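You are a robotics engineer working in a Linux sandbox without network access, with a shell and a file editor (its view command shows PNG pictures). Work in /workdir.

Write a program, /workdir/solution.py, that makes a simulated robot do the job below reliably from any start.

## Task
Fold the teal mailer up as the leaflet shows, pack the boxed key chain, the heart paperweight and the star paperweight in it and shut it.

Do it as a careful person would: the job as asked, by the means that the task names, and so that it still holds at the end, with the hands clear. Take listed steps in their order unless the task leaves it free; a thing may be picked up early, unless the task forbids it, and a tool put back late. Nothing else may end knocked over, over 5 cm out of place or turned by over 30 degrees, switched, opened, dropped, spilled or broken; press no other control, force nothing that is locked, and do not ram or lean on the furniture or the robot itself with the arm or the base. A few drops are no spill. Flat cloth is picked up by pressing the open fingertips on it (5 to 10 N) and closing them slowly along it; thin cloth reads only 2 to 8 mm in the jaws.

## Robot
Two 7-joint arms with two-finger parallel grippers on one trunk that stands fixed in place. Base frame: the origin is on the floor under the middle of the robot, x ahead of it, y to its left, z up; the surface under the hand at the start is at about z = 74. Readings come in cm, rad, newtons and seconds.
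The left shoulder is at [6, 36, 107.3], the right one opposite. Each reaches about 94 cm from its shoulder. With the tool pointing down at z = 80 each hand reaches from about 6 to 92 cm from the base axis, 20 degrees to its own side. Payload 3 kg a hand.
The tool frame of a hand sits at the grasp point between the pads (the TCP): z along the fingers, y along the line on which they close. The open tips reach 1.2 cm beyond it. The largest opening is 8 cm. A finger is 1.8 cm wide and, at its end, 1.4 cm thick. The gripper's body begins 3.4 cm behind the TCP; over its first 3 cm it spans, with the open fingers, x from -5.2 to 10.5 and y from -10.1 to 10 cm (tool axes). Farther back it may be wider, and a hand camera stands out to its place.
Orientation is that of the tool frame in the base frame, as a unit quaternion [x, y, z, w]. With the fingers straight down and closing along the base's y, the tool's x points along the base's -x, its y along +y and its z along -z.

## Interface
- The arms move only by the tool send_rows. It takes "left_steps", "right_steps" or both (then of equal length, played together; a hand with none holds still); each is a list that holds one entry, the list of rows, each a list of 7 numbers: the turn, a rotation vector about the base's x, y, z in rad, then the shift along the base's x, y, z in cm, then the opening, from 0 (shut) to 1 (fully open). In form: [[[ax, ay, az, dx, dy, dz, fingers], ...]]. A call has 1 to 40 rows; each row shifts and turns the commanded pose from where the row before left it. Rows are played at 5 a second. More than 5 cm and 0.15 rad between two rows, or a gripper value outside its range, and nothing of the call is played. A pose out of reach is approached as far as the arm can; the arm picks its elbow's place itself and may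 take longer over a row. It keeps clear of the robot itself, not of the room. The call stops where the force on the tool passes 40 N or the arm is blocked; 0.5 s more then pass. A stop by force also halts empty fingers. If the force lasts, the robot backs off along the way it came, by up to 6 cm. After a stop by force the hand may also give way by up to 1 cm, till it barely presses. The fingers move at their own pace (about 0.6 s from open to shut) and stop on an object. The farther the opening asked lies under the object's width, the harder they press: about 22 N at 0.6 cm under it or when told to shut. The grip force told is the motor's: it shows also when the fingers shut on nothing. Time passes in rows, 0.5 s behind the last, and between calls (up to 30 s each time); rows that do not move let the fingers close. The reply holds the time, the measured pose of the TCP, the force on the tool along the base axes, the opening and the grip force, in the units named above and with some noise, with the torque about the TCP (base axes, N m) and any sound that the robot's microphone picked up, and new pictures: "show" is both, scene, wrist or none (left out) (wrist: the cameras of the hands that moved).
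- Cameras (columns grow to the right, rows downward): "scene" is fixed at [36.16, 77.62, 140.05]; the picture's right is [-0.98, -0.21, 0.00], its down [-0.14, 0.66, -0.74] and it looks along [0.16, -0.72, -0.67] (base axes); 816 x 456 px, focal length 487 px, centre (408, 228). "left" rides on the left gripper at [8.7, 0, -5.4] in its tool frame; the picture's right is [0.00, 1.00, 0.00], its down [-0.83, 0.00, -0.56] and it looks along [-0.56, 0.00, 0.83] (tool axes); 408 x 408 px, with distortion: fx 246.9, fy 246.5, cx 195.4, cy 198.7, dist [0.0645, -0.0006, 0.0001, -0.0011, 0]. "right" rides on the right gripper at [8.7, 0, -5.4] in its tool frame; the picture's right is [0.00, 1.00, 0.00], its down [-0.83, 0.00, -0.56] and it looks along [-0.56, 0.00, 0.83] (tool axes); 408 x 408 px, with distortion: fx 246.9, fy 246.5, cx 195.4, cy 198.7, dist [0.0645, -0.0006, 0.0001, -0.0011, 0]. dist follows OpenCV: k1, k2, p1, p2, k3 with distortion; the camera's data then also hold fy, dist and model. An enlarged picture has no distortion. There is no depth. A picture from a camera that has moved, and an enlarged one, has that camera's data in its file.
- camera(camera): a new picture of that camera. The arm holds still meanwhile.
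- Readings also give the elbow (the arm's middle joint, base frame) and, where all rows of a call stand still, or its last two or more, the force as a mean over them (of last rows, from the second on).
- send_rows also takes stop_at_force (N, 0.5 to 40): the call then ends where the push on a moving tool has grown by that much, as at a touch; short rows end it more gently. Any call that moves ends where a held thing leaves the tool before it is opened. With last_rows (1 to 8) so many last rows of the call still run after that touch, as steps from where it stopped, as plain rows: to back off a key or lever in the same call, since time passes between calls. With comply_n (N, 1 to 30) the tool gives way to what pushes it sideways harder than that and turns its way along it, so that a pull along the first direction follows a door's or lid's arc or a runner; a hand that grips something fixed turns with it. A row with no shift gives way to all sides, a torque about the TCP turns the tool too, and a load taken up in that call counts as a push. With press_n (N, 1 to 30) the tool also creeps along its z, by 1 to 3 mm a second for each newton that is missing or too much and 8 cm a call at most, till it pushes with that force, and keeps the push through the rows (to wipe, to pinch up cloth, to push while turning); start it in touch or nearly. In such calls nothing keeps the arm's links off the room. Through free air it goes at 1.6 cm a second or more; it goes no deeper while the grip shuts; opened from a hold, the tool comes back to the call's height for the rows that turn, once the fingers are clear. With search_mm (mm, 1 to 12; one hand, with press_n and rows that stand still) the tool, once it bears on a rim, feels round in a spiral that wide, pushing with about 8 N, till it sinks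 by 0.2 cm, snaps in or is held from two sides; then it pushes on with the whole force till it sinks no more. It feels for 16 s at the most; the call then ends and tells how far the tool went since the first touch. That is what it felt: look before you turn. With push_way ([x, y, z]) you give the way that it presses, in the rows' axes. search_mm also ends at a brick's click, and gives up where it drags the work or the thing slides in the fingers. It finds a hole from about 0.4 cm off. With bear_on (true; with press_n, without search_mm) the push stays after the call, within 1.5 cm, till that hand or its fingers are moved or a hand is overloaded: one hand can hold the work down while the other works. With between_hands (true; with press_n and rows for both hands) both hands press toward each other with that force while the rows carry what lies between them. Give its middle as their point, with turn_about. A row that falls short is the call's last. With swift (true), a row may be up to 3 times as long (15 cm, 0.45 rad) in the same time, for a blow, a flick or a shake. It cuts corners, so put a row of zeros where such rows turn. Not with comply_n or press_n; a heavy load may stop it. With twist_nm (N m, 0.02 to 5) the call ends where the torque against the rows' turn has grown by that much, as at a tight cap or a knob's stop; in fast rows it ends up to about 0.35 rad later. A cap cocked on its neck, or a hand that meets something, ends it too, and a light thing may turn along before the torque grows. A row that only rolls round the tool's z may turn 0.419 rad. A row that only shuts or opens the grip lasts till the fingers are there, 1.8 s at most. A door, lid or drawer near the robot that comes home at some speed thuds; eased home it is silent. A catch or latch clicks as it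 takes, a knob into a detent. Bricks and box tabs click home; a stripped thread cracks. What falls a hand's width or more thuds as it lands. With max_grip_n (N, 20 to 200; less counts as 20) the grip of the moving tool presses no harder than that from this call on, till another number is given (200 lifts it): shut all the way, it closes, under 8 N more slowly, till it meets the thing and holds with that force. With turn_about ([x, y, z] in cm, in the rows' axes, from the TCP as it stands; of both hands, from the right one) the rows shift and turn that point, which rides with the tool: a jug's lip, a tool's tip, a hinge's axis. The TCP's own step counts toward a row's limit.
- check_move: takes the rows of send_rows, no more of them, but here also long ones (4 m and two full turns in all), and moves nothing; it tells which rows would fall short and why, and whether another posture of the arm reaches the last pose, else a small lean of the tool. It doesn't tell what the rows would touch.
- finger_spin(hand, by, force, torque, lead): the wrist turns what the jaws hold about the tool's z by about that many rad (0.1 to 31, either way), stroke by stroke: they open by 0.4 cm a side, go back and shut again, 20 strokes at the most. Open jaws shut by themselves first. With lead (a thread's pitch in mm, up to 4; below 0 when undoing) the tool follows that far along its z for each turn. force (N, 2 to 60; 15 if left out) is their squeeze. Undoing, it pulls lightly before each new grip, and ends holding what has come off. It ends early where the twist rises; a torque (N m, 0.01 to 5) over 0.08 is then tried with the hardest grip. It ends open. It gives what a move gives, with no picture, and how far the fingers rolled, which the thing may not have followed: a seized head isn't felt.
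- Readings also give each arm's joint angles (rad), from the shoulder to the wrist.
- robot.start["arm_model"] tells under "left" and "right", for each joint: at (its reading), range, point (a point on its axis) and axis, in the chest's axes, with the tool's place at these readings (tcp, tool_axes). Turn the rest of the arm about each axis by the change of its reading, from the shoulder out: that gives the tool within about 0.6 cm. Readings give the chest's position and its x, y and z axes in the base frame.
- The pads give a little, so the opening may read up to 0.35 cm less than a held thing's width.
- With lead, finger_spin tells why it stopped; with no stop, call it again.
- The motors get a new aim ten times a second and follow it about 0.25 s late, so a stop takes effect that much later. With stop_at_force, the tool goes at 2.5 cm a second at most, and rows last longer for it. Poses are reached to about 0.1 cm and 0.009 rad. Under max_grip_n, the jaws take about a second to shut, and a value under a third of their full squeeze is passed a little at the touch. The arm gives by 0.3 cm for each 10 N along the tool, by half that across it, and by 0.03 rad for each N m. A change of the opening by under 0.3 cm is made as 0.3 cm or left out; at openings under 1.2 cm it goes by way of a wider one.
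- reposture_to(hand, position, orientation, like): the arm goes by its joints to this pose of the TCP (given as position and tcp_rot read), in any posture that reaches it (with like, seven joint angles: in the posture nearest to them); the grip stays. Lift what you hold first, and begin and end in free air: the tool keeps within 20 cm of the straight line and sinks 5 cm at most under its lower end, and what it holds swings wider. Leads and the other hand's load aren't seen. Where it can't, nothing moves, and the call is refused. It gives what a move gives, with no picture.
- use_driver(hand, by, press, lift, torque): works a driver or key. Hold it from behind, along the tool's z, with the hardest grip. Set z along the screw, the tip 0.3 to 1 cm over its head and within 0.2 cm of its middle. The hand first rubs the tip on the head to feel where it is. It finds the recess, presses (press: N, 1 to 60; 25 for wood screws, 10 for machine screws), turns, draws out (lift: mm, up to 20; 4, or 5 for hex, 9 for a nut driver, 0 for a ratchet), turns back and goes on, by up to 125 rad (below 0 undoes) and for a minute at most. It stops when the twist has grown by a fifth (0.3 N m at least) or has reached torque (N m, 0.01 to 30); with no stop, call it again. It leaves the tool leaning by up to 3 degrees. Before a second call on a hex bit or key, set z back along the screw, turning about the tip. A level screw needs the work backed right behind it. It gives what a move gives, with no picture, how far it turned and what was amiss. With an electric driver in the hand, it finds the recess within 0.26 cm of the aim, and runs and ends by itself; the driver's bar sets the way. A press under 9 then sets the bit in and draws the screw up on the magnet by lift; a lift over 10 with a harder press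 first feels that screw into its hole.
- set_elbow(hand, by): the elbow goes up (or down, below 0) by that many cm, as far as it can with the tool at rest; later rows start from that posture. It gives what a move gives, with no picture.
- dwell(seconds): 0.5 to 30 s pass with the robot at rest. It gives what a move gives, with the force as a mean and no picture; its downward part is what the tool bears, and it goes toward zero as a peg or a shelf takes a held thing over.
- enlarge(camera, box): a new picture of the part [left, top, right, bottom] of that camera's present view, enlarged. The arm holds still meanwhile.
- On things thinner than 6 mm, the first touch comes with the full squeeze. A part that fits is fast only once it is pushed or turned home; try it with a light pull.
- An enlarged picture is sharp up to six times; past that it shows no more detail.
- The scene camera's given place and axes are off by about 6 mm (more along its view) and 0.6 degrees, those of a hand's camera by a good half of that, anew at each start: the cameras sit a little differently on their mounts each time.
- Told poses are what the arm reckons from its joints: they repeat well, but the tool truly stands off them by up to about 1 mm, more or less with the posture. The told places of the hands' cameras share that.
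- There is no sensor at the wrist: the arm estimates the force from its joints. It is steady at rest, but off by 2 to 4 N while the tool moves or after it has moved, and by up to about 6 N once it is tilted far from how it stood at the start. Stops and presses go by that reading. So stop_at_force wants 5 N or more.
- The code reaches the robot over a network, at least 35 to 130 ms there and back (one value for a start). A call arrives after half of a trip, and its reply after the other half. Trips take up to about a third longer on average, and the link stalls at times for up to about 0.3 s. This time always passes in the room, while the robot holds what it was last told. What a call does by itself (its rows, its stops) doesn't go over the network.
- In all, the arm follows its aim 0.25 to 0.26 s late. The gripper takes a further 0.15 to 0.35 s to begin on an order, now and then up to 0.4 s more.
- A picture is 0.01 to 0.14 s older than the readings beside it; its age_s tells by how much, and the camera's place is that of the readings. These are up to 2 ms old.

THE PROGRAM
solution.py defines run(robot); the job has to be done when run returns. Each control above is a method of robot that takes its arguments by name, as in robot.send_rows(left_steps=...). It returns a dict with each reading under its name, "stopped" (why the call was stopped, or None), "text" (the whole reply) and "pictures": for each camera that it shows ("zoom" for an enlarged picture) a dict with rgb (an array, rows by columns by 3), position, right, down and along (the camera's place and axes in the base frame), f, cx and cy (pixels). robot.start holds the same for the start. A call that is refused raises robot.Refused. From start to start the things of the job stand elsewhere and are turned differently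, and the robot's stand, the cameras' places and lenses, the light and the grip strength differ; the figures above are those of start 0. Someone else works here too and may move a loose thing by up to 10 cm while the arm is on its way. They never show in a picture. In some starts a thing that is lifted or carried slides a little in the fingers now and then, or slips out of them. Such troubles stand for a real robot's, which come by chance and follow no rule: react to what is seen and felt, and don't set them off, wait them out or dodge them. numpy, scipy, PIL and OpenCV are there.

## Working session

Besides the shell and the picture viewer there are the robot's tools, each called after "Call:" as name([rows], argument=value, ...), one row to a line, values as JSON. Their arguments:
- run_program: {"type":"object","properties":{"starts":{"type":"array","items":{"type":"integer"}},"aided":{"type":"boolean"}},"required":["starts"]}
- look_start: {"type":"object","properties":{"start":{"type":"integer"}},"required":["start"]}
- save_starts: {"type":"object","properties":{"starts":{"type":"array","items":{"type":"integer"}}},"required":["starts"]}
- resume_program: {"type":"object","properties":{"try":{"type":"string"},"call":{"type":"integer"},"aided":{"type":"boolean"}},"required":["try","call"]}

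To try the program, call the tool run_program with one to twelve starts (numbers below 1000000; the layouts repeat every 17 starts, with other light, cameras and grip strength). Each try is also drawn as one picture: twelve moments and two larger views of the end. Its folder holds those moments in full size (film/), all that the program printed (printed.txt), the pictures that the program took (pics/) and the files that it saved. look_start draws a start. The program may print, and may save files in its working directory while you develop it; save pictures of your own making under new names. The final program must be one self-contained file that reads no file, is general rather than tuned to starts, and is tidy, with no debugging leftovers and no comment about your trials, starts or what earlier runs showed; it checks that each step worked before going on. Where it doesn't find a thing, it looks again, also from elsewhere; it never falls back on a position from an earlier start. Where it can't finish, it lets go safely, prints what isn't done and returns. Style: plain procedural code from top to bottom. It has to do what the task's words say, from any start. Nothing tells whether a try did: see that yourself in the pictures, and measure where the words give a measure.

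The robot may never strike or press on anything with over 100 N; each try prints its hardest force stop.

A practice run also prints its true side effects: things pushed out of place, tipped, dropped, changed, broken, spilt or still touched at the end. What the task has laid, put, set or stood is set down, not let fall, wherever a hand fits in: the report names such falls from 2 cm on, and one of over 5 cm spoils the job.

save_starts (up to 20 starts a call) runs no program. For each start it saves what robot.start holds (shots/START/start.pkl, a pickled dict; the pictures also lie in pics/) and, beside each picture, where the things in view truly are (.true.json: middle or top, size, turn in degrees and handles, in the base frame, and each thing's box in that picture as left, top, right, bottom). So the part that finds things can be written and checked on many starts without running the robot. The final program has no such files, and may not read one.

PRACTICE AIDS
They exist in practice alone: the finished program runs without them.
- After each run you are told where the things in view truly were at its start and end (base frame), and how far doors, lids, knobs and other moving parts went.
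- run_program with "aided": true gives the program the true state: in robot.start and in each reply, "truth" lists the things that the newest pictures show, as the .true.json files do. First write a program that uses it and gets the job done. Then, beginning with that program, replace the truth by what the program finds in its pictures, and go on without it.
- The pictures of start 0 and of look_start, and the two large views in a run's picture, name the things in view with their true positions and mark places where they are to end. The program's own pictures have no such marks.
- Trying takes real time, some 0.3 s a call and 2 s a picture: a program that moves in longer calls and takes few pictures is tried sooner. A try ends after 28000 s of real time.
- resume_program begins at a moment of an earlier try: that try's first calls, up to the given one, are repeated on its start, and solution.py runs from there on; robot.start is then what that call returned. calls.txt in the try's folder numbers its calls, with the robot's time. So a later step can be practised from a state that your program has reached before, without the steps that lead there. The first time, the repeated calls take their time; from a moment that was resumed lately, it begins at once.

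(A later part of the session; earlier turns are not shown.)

Call:
run_program(starts=[16])

```text
start 16: the program ran to its end; ended at 107 s after 32 calls; force stops 3, the hardest at 40 N; side effects: none; picture: runs/037_start16/film.png
truly, at the start (base frame, cm): teal mailer middle [47.7, 18.1, 74.1], turned -97.0 degrees; boxed key chain middle [43.9, -17.2, 74.8], turned -28.0 degrees; teal mailer inside top [48.1, 18.1, 74.3], turned -97.0 degrees; heart paperweight middle [59.8, -3.9, 74.8], turned 58.0 degrees; star paperweight middle [68.2, -5.8, 74.8], turned -126.0 degrees; teal mailer left back ear middle [58.7, 29.2, 74.1], turned to 0.0 degrees (shut 90.0, open 0.0); teal mailer back wall middle [57.4, 17.0, 74.1], turned to -0.0 degrees (shut 90.0, open 0.0); teal mailer left lid wing middle [68.3, 27.2, 74.1], turned to 0.0 degrees (shut 90.0, open 0.0); teal mailer left outer wall middle [49.2, 31.5, 74.1], turned to 0.0 degrees (shut 90.0, open 0.0); teal mailer lid middle [67.0, 15.8, 74.1], turned to -0.0 degrees (shut 90.0, open 0.0); teal mailer left wall top middle [49.7, 35.5, 74.1], turned to 0.0 degrees (shut 90.0, open 0.0); teal mailer left inner wall middle [50.2, 39.4, 74.1], turned to 0.0 degrees (shut 90.0, open 0.0); teal mailer tuck flap middle [76.2, 14.7, 74.1], turned to -0.0 degrees (shut 90.0, open 0.0); teal mailer left front ear middle [39.5, 31.4, 74.1], turned to -0.0 degrees (shut 90.0, open 0.0); teal mailer right back ear middle [55.8, 4.8, 74.1], turned to 0.0 degrees (shut 90.0, open 0.0); teal mailer right lid wing middle [65.6, 4.5, 74.1], turned to 0.0 degrees (shut 90.0, open 0.0)
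truly, at the end (base frame, cm): teal mailer middle [47.7, 18.1, 74.1], turned -97.0 degrees; boxed key chain middle [43.9, -17.2, 74.8], turned -28.0 degrees; teal mailer inside top [48.1, 18.1, 74.3], turned -97.0 degrees; heart paperweight middle [59.8, -3.9, 74.8], turned 58.0 degrees; star paperweight middle [68.2, -5.8, 74.8], turned -126.0 degrees; teal mailer left back ear middle [58.7, 29.2, 74.1], turned to 0.0 degrees (shut 90.0, open 0.0); teal mailer back wall middle [57.4, 17.0, 74.1], turned to -0.0 degrees (shut 90.0, open 0.0); teal mailer left lid wing middle [68.3, 27.2, 74.1], turned to 0.0 degrees (shut 90.0, open 0.0); teal mailer left outer wall middle [49.2, 31.5, 74.1], turned to 0.0 degrees (shut 90.0, open 0.0); teal mailer lid middle [67.0, 15.8, 74.1], turned to -0.0 degrees (shut 90.0, open 0.0); teal mailer left wall top middle [49.7, 35.5, 74.1], turned to 0.0 degrees (shut 90.0, open 0.0); teal mailer left inner wall middle [50.2, 39.4, 74.1], turned to 0.0 degrees (shut 90.0, open 0.0); teal mailer right inner wall middle [45.1, -3.2, 74.1], turned to 0.0 degrees (shut 90.0, open 0.0); teal mailer tuck flap middle [76.2, 14.7, 74.1], turned to -0.0 degrees (shut 90.0, open 0.0); teal mailer left front ear middle [39.5, 31.4, 74.1], turned to -0.0 degrees (shut 90.0, open 0.0); teal mailer right back ear middle [55.8, 4.8, 74.1], turned to 0.0 degrees (shut 90.0, open 0.0)
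truly, parts that move: teal mailer left back ear turns from 90 (shut) to 0 (open) degrees: 0 at the start, 0 to 0 on the way, 0 at the end; teal mailer back wall turns from 90 (shut) to 0 (open) degrees: -0 at the start, -0 to -0 on the way, -0 at the end; teal mailer left lid wing turns from 90 (shut) to 0 (open) degrees: 0 at the start, 0 to 0 on the way, 0 at the end; teal mailer left outer wall turns from 90 (shut) to 0 (open) degrees: 0 at the start, 0 to 0 on the way, 0 at the end; teal mailer lid turns from 90 (shut) to 0 (open) degrees: -0 at the start, -0 to -0 on the way, -0 at the end; teal mailer left wall top turns from 90 (shut) to 0 (open) degrees: 0 at the start, 0 to 0 on the way, 0 at the end; teal mailer left inner wall turns from 90 (shut) to 0 (open) degrees: 0 at the start, 0 to 0 on the way, 0 at the end; teal mailer tuck flap turns from 90 (shut) to 0 (open) degrees: -0 at the start, -0 to -0 on the way, -0 at the end
0 0 down in tool [-0.002 -0.     1.   ] z 1.23 [-1. -2.  1.] [ 0.21 -0.02 -0.04] stopped in row 25 (r 0.056
90 35 down in tool [ 0.573 -0.002  0.819] z 1.53 [-0.  0. -0.] [-0.02 -0.03 -0.16] stopped in row 25 (r -2.648
90 45 down in tool [ 0.711 -0.002  0.703] z 3.34 [-2.  1.  3.] [-0.52 -0.1  -0.1 ] stopped in row 21 (r -2.719
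90 60 down in tool [0.862 0.001 0.507] z 5.94 [ 0. -0.  0.] [ 0.03 -0.03  0.11] stopped in row 16 (r -2.779
90 75 down in tool [ 0.967 -0.003  0.255] z 8.79 [-0. -1. -1.] [ 0.04 -0.02 -0.07] stopped in row 10 (r -2.81
45 45 down in tool [ 0.506 -0.492  0.709] z 2.79 [-2. -1.  4.] [-0.41 -0.18 -0.13] stopped in row 23 (r -1.958
45 65 down in tool [ 0.636 -0.645  0.422] z 5.54 [-0.  0.  0.] [-0.19 -0.03  0.  ] stopped in row 17 (r -2.023
0 35 down in tool [ 0.003 -0.572  0.82 ] z 2.52 [-0.  0. -1.] [-0.02  0.07 -0.03] stopped in row 23 (r -1.079
0 60 down in tool [ 0.002 -0.868  0.496] z 6.59 [-1.  0.  0.] [-0.11 -0.01  0.03] stopped in row 15 (r -1.208
-45 45 down in tool [-0.5   -0.498  0.709] z 2.83 [-1. -0.  0.] [-0.07  0.03  0.09] stopped in row 22 (r -0.38
-45 65 down in tool [-0.643 -0.637  0.425] z 5.44 [0. 0. 1.] [-0.16  0.22  0.14] stopped in row 17 (r -0.466
-75 50 down in tool [-0.74  -0.201  0.642] z 1.73 [-1.  1.  0.] [-0.07  0.04  0.02] stopped in row 25 (r 0.075
-75 65 down in tool [-0.875 -0.233  0.425] z 3.01 [-1.  0.  1.] [-0.25  0.02 -0.13] stopped in row 22 (r 0.019
-90 50 down in tool [-0.771 -0.004  0.636] z 1.47 [-0. -0.  1.] [0.02 0.2  0.17] stopped in row 25 (r 0.328
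-90 62 down in tool [-0.881  0.001  0.473] z 2.46 [1. 0. 0.] [-0.23  0.15  0.35] stopped in row 23 (r 0.288
-90 75 down in tool [-0.967 -0.001  0.255] z 3.88 [ 0. -0. -1.] [-0.01  0.15  0.04] stopped in row 20 (r 0.248
```

```bash
cd /workdir; ls; ls dev; wc -l dev/*.py
```

```text
dev
pics
runs
shots
solution.py
start0
tmp
core.py
e1.py
e10.py
e11.py
e12.py
e13.py
e14.py
e15.py
e16.py
e17.py
e2.py
e3.py
e4.py
e5.py
e6.py
e7.py
e8.py
e9.py
fold.py
layouts.py
lib.py
m1.py
m2.py
m3.py
mk.sh
ortho.py
sheet.py
sides.py
sim.py
t1.py
t2.py
t3.py
t4.py
t5.py
t6.py
  156 dev/core.py
   22 dev/e1.py
   34 dev/e10.py
   38 dev/e11.py
   34 dev/e12.py
   18 dev/e13.py
   30 dev/e14.py
   19 dev/e15.py
   10 dev/e16.py
   10 dev/e17.py
   31 dev/e2.py
   28 dev/e3.py
   35 dev/e4.py
   34 dev/e5.py
   33 dev/e6.py
   25 dev/e7.py
   29 dev/e8.py
   27 dev/e9.py
  118 dev/fold.py
   24 dev/layouts.py
  173 dev/lib.py
   12 dev/m1.py
   14 dev/m2.py
   16 dev/m3.py
   16 dev/ortho.py
   18 dev/sheet.py
   95 dev/sides.py
  210 dev/sim.py
    6 dev/t1.py
   24 dev/t2.py
   17 dev/t3.py
    3 dev/t4.py
    3 dev/t5.py
    4 dev/t6.py
 1366 total
```

```bash
cd /workdir/dev; cat core.py fold.py sides.py m1.py
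```

```text
from types import SimpleNamespace

import cv2
import numpy as np
from scipy.spatial.transform import Rotation

HAND = {-1: 'left', 1: 'right'}
X, Y, Z = np.eye(3)
TABLE = 74.0
HALF = 0.145

job = SimpleNamespace()


class Failed(Exception):
    """A step did not work and cannot be made good."""


def unit(v):
    return np.asarray(v, float) / np.linalg.norm(v)


def sin(degrees):
    return np.sin(np.radians(degrees))


def cos(degrees):
    return np.cos(np.radians(degrees))


def turn(axis, degrees):
    return Rotation.from_rotvec(unit(axis) * np.radians(degrees)).as_matrix()


def tool(along, camera):
    """Tool axes with the fingers pointing along one way and the camera on the given side."""
    z = unit(along)
    x = unit(camera - z * (z @ camera))
    return np.column_stack([x, np.cross(z, x), z])


def vec(*parts):
    return np.array(parts, float)


def note(reply):
    job.calls = getattr(job, 'calls', 0) + 1
    job.reading.update(reply)
    return reply


def measured(side):
    name = HAND[side]
    return vec(*job.reading[name + '_position']), Rotation.from_quat(job.reading[name + '_tcp_rot']).as_matrix()


def width(side):
    return job.reading[HAND[side] + '_grip_width']


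def aim_of(side):
    """The commanded pose of a hand in the mailer's frame."""
    place, axes, _ = job.aim[side]
    return job.axes.T @ (place - job.origin), job.axes.T @ axes


def step(side, place=None, axes=None, opening=None, pace=4.0, rows=1):
    """One leg of a hand's way, given in the mailer's frame; pace is in cm a row."""
    return [{side: (None if place is None else job.origin + job.axes @ place,
                    None if axes is None else job.axes @ axes, opening, pace, rows)}]


def both(first, second):
    """Two ways played at the same time, leg by leg."""
    count = max(len(first), len(second))
    return [{**a, **b} for a, b in zip(first + [{}] * count, second + [{}] * count)][:count]


def move(legs):
    """Play the legs; tells whether they all ran without a stop."""
    sides = {side for leg in legs for side in leg}
    rows = {side: [] for side in sides}
    for leg in legs:
        change, count = {}, 1
        for side in sides:
            place, axes, opening = job.aim[side]
            to_place, to_axes, to_opening, pace, least = leg.get(side, (None, None, None, 1, 1))
            job.aim[side] = (place if to_place is None else to_place, axes if to_axes is None else to_axes,
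                             opening if to_opening is None else to_opening)
            spin, shift = Rotation.from_matrix(job.aim[side][1] @ axes.T).as_rotvec(), job.aim[side][0] - place
            change[side] = np.concatenate([spin, shift])
            count = max(count, least, int(np.ceil(max(np.linalg.norm(shift) / pace, np.linalg.norm(spin) / 0.145) - 1e-6)))
        for side in sides:
            rows[side] += [[*map(float, change[side] / count), float(np.clip(job.aim[side][2] / 8, 0, 1))]] * count
    total = len(rows[side])
    size = int(np.ceil(total / np.ceil(total / 40)))
    for first in range(0, total, size):
        reply = note(job.robot.send_rows(**{HAND[side] + '_steps': [rows[side][first:first + size]] for side in sides}))
        watch()
        if reply['stopped']:
            print('stopped:', reply['stopped'])
            for side in HAND:
                job.aim[side] = (*measured(side), job.aim[side][2])
            tell('STOP'); raise Failed('stop')
    for side in sides:
        if np.linalg.norm(measured(side)[0] - job.aim[side][0]) > 1.7:
            print('the', HAND[side], 'hand fell short', reply['text'][:300])
            job.aim[side] = (*measured(side), job.aim[side][2])
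            tell('SHORT'); raise Failed('short')
    return True


def begin(robot):
    job.robot, job.reading, job.truth = robot, dict(robot.start), {}
    job.aim = {side: (*measured(side), 0 if width(side) < 1.2 and job.reading[HAND[side] + '_gripper_force'] > 15 else width(side)) for side in HAND}
    watch()


def watch():
    for t in job.reading.pop('truth', None) or []:
        job.truth[t['name'].replace('teal mailer ', '')] = t


def locate():
    for c in ('scene', 'left', 'right'):
        if 'teal mailer' not in job.truth:
            note(job.robot.camera(camera=c)); watch()
    m = job.truth['teal mailer']
    job.origin, job.axes = vec(*m['centre'][:2], TABLE), turn(Z, m['yaw'])


def relocate():
    m = job.truth['teal mailer']
    job.origin = job.origin + job.axes @ X * (job.axes.T @ (vec(*m['centre']) - job.origin))[0]


SHORT = {'front wall': 'F', 'back wall': 'B', 'lid': 'lid', 'tuck flap': 'tuck', 'front ear': 'fe', 'back ear': 'be', 'lid wing': 'w', 'outer wall': 'o', 'wall top': 't', 'inner wall': 'i'}


def tell(tag, cams=('scene',), **view):
    sim = type(job.robot).__module__ == 'sim'
    if not sim:
        for c in cams:
            note(job.robot.camera(camera=c)); watch()
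    m = job.truth['teal mailer']
    d = job.axes.T @ (vec(*m['centre']) - job.origin)
    yaw = (m['yaw'] - np.degrees(np.arctan2(job.axes[1, 0], job.axes[0, 0])) + 180) % 360 - 180
    name = lambda n: SHORT.get(n) or n[0] + SHORT[n.split(' ', 1)[1]]
    now = {name(n): t['now'] for n, t in job.truth.items() if 'now' in t}
    old = getattr(job, 'told', {})
    ch = {n: a for n, a in now.items() if abs(a - old.get(n, 0)) > 1.5}
    job.told = {**old, **ch}
    F = ' '.join('%s %s w%.2f' % (HAND[s][0].upper(), ','.join('%.0f' % f for f in job.axes.T @ job.reading[HAND[s] + '_ft_force']), width(s)) for s in HAND)
    print('#%d' % getattr(job, 'calls', 0), '%3.0f %s: d %.1f,%.1f,%.1f %.0f/%d |' % (job.reading['time_s'], tag, *d, yaw, m['tilt']), ' '.join('%s%.0f' % x for x in ch.items()), '|', F, job.robot.report() if sim else '')
    if sim and getattr(job.robot, 'film', False):
        job.robot.snap(tag, **{**job.robot.view, **view})


def lid_frame(wall, lid):
    """Origin on the lid's crease and the lid's axes: across it, along it and its inner normal."""
    return vec(0, 6.15 + 7.29 * cos(wall), HALF + 7.29 * sin(wall)), turn(X, wall + lid)


def wing_pose(side, wall, lid, wing, reach=5.9):
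    """The pinch on a wing's tip."""
    origin, axes = lid_frame(wall, lid)
    out = axes @ vec(side * cos(wing), 0, sin(wing))
    return origin + axes @ vec(side * 8.68, 7.2, 0) + out * reach, tool(-out, axes[:, 1] * job.camera)


def between(keys, count):
    """Evenly spaced values from key to key."""
    keys = np.array(keys, float)
    return [a + (b - a) * k / count for a, b in zip(keys, keys[1:]) for k in range(1, count + 1)]


def prise_wing(side):
    """Squeeze the wing against a fingertip that stands on the lid, and tilt the hand: the crease takes a set."""
    out, hinge = side * X, vec(side * 8.68, 20.6, HALF)
    gap, axis = 5.77, np.cross(side * X, Z)
    axes = turn(axis, -1.6) @ tool(-Z, Y * job.camera)
    touch = hinge + out * (6.17 - gap / 2) + Z * 1.185
    pressed = touch - Z * 0.65
    move(step(side, touch + Z * 3, axes, gap + 1.4) + step(side, touch + Z * 0.7, pace=1.5) + step(side, touch, pace=0.25, rows=4))
    move(step(side, opening=gap, rows=2))
    move(step(side, pressed, pace=0.3))
    move(step(side, opening=gap - 0.42, rows=2))
    pivot = pressed - turn(axis, -1.6) @ (out * (width(side) / 2 + 1.4) + Z * 1.2)
    legs = []
    for angle in np.linspace(0, 35, 13)[1:]:
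        tilt = turn(axis, angle)
        place = pivot + tilt @ (pressed - pivot) - Z * 0.15 * min(1, angle / 10)
        legs += step(side, place, tilt @ axes)
    move(legs + step(side, rows=3) + step(side, place + Z * 0.85, pace=0.3))
    move(step(side, opening=gap + 1.5, rows=3) + step(side, place + Z * 5, pace=1.5))


def hook_wing(side, angle):
    """Slip a finger under the raised wing and pinch it."""
    out = side * X
    edge = vec(side * 8.68, 20.6, 0) + 6.37 * (out * cos(angle) + Z * sin(angle))
    place, axes = wing_pose(side, 0, 0, 57, 6.07)
    along, under = -axes[:, 2], out * sin(57) - Z * cos(57)
    depth = min(1.5, (edge[2] - 0.2 - 1.4 * cos(57)) / sin(57))
    ready = edge + along * (1.2 - depth) - under * 1.35
    move(step(side, ready + out * 3 + Z * 4, axes, 3) + step(side, ready + out * 1.5, pace=1.5) + step(side, ready, pace=0.8, rows=3))
    move(step(side, ready - under * 0.6, opening=0, rows=4) + step(side, place, pace=0.7) + step(side, *wing_pose(side, 0, 0, 65, 6.07)))


def drag(side, origin, yaw):
    """Turn the blank about its middle until the lid points away from the robot."""
    place, axes = aim_of(side)
    middle, start = job.origin + job.axes @ (9 * Y), np.degrees(np.arctan2(job.axes[1, 0], job.axes[0, 0]))
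    goal = origin + turn(Z, yaw) @ (9 * Y)
    legs = []
    for part in np.linspace(0, 1, 3 + int(abs(yaw - start) / 6))[1:]:
        job.axes = turn(Z, start + (yaw - start) * part)
        job.origin = middle + (goal - middle) * part - job.axes @ (9 * Y)
        legs += step(side, place, axes, pace=2.5)
    move(legs)


def wall_pinch(side, angle, reach):
    out = vec(0, -cos(angle), sin(angle))
    return vec(side * 2.8, -6.15, HALF) + out * reach, tool(-out, -side * X)


def crease_front(side):
    """The hand on the wing lifts the blank, so that the other one can take the front wall and fold it."""
    other = -side
    place, axes = aim_of(side)
    lifted = step(side, place + Z * 3.4, turn(X, -5) @ axes, pace=1)
    _, down = wall_pinch(side, 52, 0)
    along, under = -down[:, 2], vec(0, -sin(52), -cos(52))
    ready = vec(side * 2.8, -13.5, 3.6) - along - under * 1.9
    move(both(lifted, step(other, ready - Y * 3.5 + Z * 5, down, 4)))
    move(step(other, ready - Y * 3, pace=2) + step(other, ready, pace=1) + step(side, place, axes, pace=1)); tell('lowered')
    move(step(other, ready - under * 0.5 + Y * 0.7, opening=0, rows=4) + step(other, *wall_pinch(side, 52, 6.5), pace=0.7)); tell('pinched')
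    legs = []
    for angle, in between([[52], [122]], 9):
        legs += step(other, *wall_pinch(side, angle, 6.5))
    move(legs + step(other, rows=18)); tell('122')
    legs = []
    for angle, in between([[122], [75]], 6):
        legs += step(other, *wall_pinch(side, angle, 6.5))
    place, _ = wall_pinch(side, 75, 6.5)
    move(legs + step(other, opening=4, rows=3) + step(other, place + vec(0, -1, 5))); tell('released')


def fold_back(side):
    """Raise the back wall by the wing and bend it well over, so that it stays up."""
    def way(*keys):
        poses = [wing_pose(side, *key, 6.07) for key in between(keys, 5)]
        return sum((step(side, place - Z * 0.1, axes, pace=1.8) for place, axes in poses), [])

    move(way((0, 0, 65), (35, 0, 50))); tell('35')
    move(way((35, 0, 50), (75, -3, 30))); tell('75')
    move(way((75, -3, 30), (95, -40, 30))); tell('95')
    move(way((95, -40, 30), (115, -72, 30), (141, -105, 30)) + step(side, rows=18)); tell('138')
    move(way((141, -105, 30), (112, -80, 30), (88, -58, 30))); tell('88')
    move(way((88, -58, 30), (80, 21, 25), (84, 0, -28), (88, -5, 3))); tell('upright')
    place, axes = aim_of(side)
    move(step(side, opening=4, rows=3) + step(side, place - axes[:, 2] * 5)); tell('free')


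def front_grip(side):
    return vec(side * 6.6, -6.15, 6.4), turn(Y, side * 14) @ tool(-Z, side * X)


def hold_front(side):
    """Pinch the front wall near its end and press the box on the table."""
    place, axes = front_grip(side)
    move(step(side, place + vec(0, -1.5, 6), axes, 6) + step(side, place - Y * 1.5, pace=2) + step(side, place, opening=0, rows=5)
         + step(side, place - Z * 0.45, pace=0.25))


def ear_pusher(side, end, angle, wall, axes, height, reach=3.9):
    """Shut fingers against the outer face of an ear; end is -1 for the front one."""
    up, inward = vec(0, end * cos(wall), sin(wall)), vec(0, -end * sin(wall), cos(wall))
    out, normal = side * X * cos(angle) + inward * sin(angle), side * X * sin(angle) - inward * cos(angle)
    thickness = np.abs(normal @ axes) @ (0.9, 1.5, 0)
    return vec(side * 9.5, end * 6.15, HALF) + up * height + out * reach + normal * (HALF + thickness), axes


def fold_front_ear(side):
    axes = turn(Y, side * 12) @ tool(-Z, -Y)
    place, _ = ear_pusher(side, -1, -20, 90, axes, 5.3)
    move(step(side, place + Z * 6, axes, 0) + step(side, place, pace=2)); tell('ear ready')
    legs = []
    for angle, in between([[-20], [162]], 10):
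        legs += step(side, *ear_pusher(side, -1, angle, 90, axes, 5.3), pace=2)
    move(legs + step(side, rows=12)); tell('ear in')
    legs = []
    for angle, in between([[162], [85]], 4):
        legs += step(side, *ear_pusher(side, -1, angle, 90, axes, 5.3), pace=2)
    move(legs + step(side, vec(side * 16, -1, 10))); tell('ear free')


def fold_back_ear(side):
    def pose(angle, wall, height, reach, outward, forward, roll):
        axes = turn(X, forward) @ turn(Y, side * outward) @ tool(-Z, side * X * cos(roll) - Y * sin(roll))
        return ear_pusher(side, 1, angle, wall, axes, height, reach)

    keys = [(-38, 78, 4, 5.2, 33, 0, 0), (35, 90, 4, 4.8, 30, 0, 15), (90, 88, 5.2, 3.9, 14, 5, 80), (125, 80, 5.3, 3.9, 10, 8, 90), (165, 68, 5.3, 3.9, 10, 8, 90)]
    place, axes = pose(*keys[0])
    move(step(side, place + vec(side * 6, -3, 4), axes, 0) + step(side, place + side * X * 4) + step(side, place, pace=2)); tell('ear ready')
    for a, b in zip(keys, keys[1:]):
        move(sum((step(side, *pose(*key), pace=2) for key in between([a, b], 4)), [])); tell('ear %d' % b[0])
    move(step(side, rows=8))
    move(sum((step(side, *pose(*key), pace=2) for key in between([keys[-1], keys[-2], (85, 80, 5.3, 3.9, 10, 8, 90)], 3)), []) + step(side, vec(side * 14, 1, 11))); tell('ear free')


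def raise_back(side):
    """Take the wing again and stand the back wall up."""
    place, axes = wing_pose(side, 64, -8, 3, 5.5)
    move(step(side, place - axes[:, 2] * 7 - Y * 5, axes, 8) + step(side, place - axes[:, 2] * 4) + step(side, place, pace=2)); tell('round wing')
    legs = step(side, opening=0, rows=4)
    for key in between([(64, -8, 3), (93, 6, 0)], 5):
        legs += step(side, *wing_pose(side, *key, 5.5), pace=1.5)
    move(legs + step(side, *wing_pose(side, 84, 2, 0, 5.5), pace=0.3)); tell('up')
    place, axes = aim_of(side)
    move(step(side, opening=1.3, rows=4) + step(side, opening=2.5, rows=3) + step(side, opening=4, rows=3) + step(side, place - axes[:, 2] * 4)); tell('stands')


def side_hand(side, x, z, lean, offset):
    """Jaws along the box's length, leaning outward; (x, z) is where the fingertips' line is, offset cm outward of their middle."""
    axes = turn(Y, side * lean) @ tool(-Z, -Y)
    return vec(side * x, -0.5, z) - axes[:, 2] * 1.2 - turn(Y, side * lean) @ X * side * offset, axes


def raise_side(side):
    """Tip the box a little, get a finger under the side's end and swing it up."""
    other = -side
    place, axes = aim_of(other)
    pivot, tip = vec(other * 9.8, 0, 0), turn(Y, other * 6.5)

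    def under(angle, lean):
        return side_hand(side, 9.82 + 14.9 * cos(angle) - 2.2 * sin(lean), HALF + 14.9 * sin(angle) - 2.2 * cos(lean), lean, 3.25)

    ready, lean = under(11, 30)
    move(step(side, ready + vec(side * 3.5, 0, 6), lean, 6.5))
    move(step(other, pivot + tip @ (place + Z * 0.4 - pivot), tip @ axes, pace=0.3) + step(side, ready + side * X * 3, pace=2) + step(side, ready, pace=1)); tell('under')
    move(both(step(side, *under(17, 30), rows=4), step(other, place, axes, rows=4))); tell('down')
    legs = []
    for key in between([(17, 30), (55, 28), (95, 0)], 6):
        legs += step(side, *under(*key), pace=2.5)
    move(legs + step(side, rows=8)); tell('upright')
    legs = []
    for key in between([(95, 0), (45, 15)], 4):
        legs += step(side, *under(*key))
    place, axes = under(45, 15)
    move(legs + step(side, place + Z * 4) + step(side, place + vec(side * 9, 0, 4), opening=3.3)); tell('let go')


def roll_side(side):
    """Bend the inner wall over with the inner finger while the outer finger backs the outer wall; then squeeze."""
    def bend(x, z, lean):
        return step(side, *side_hand(side, x, z, lean, -3.05), pace=1.2)

    move(bend(21, 10.5, 15) + bend(14, 11.5, 15) + bend(9.5, 11.8, 15)); tell('90')
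    move(bend(7.3, 11.3, 15) + bend(5.9, 9.8, 15)); tell('150')
    move(bend(5.3, 8, 15)); tell('180')
    for z, lean in ((6.9, 11), (5.8, 7), (4.7, 3), (3.6, 0)):
        move(step(side, *side_hand(side, 5.3, z, lean, -3.05), pace=0.4)); tell('z %.1f' % z)
    for opening in (2.6, 2.0, 1.4):
        move(step(side, *side_hand(side, 9.97, 3.6, 0, opening / 2), opening, rows=3)); tell('w %.1f' % opening)
    move(step(side, *side_hand(side, 9.97, 3.6, 0, 0.47), opening=0, rows=4)); tell('squeezed'); print(job.reading['text'][-300:])
    move(step(side, *side_hand(side, 9.97, 2.7, 0, 0.47), pace=0.2)); tell('pressed'); print(job.reading['text'][-300:])
    move(step(side, opening=2.5, rows=4) + step(side, vec(side * 9.5, -0.5, 12))); tell('open')


def run(robot):
    begin(robot); locate(); job.camera = -1; s = -1
    if robot.start['time_s'] < 5:
        move(step(s, vec(-12, 20, 12), tool(-Z, -Y))); tell('over')
        for k in range(2):
            locate(); prise_wing(s); tell('prise', ('scene', 'left'))
        locate(); hook_wing(s, job.truth['left lid wing']['now']); tell('hook'); locate()
        drag(s, vec(48, 17, 74), -90); tell('drag'); locate()
    crease_front(s); hold_front(-s); tell('holds'); fold_back(s); relocate()
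    fold_front_ear(s); fold_back_ear(s); raise_back(s); relocate(); raise_side(s); roll_side(s)
```

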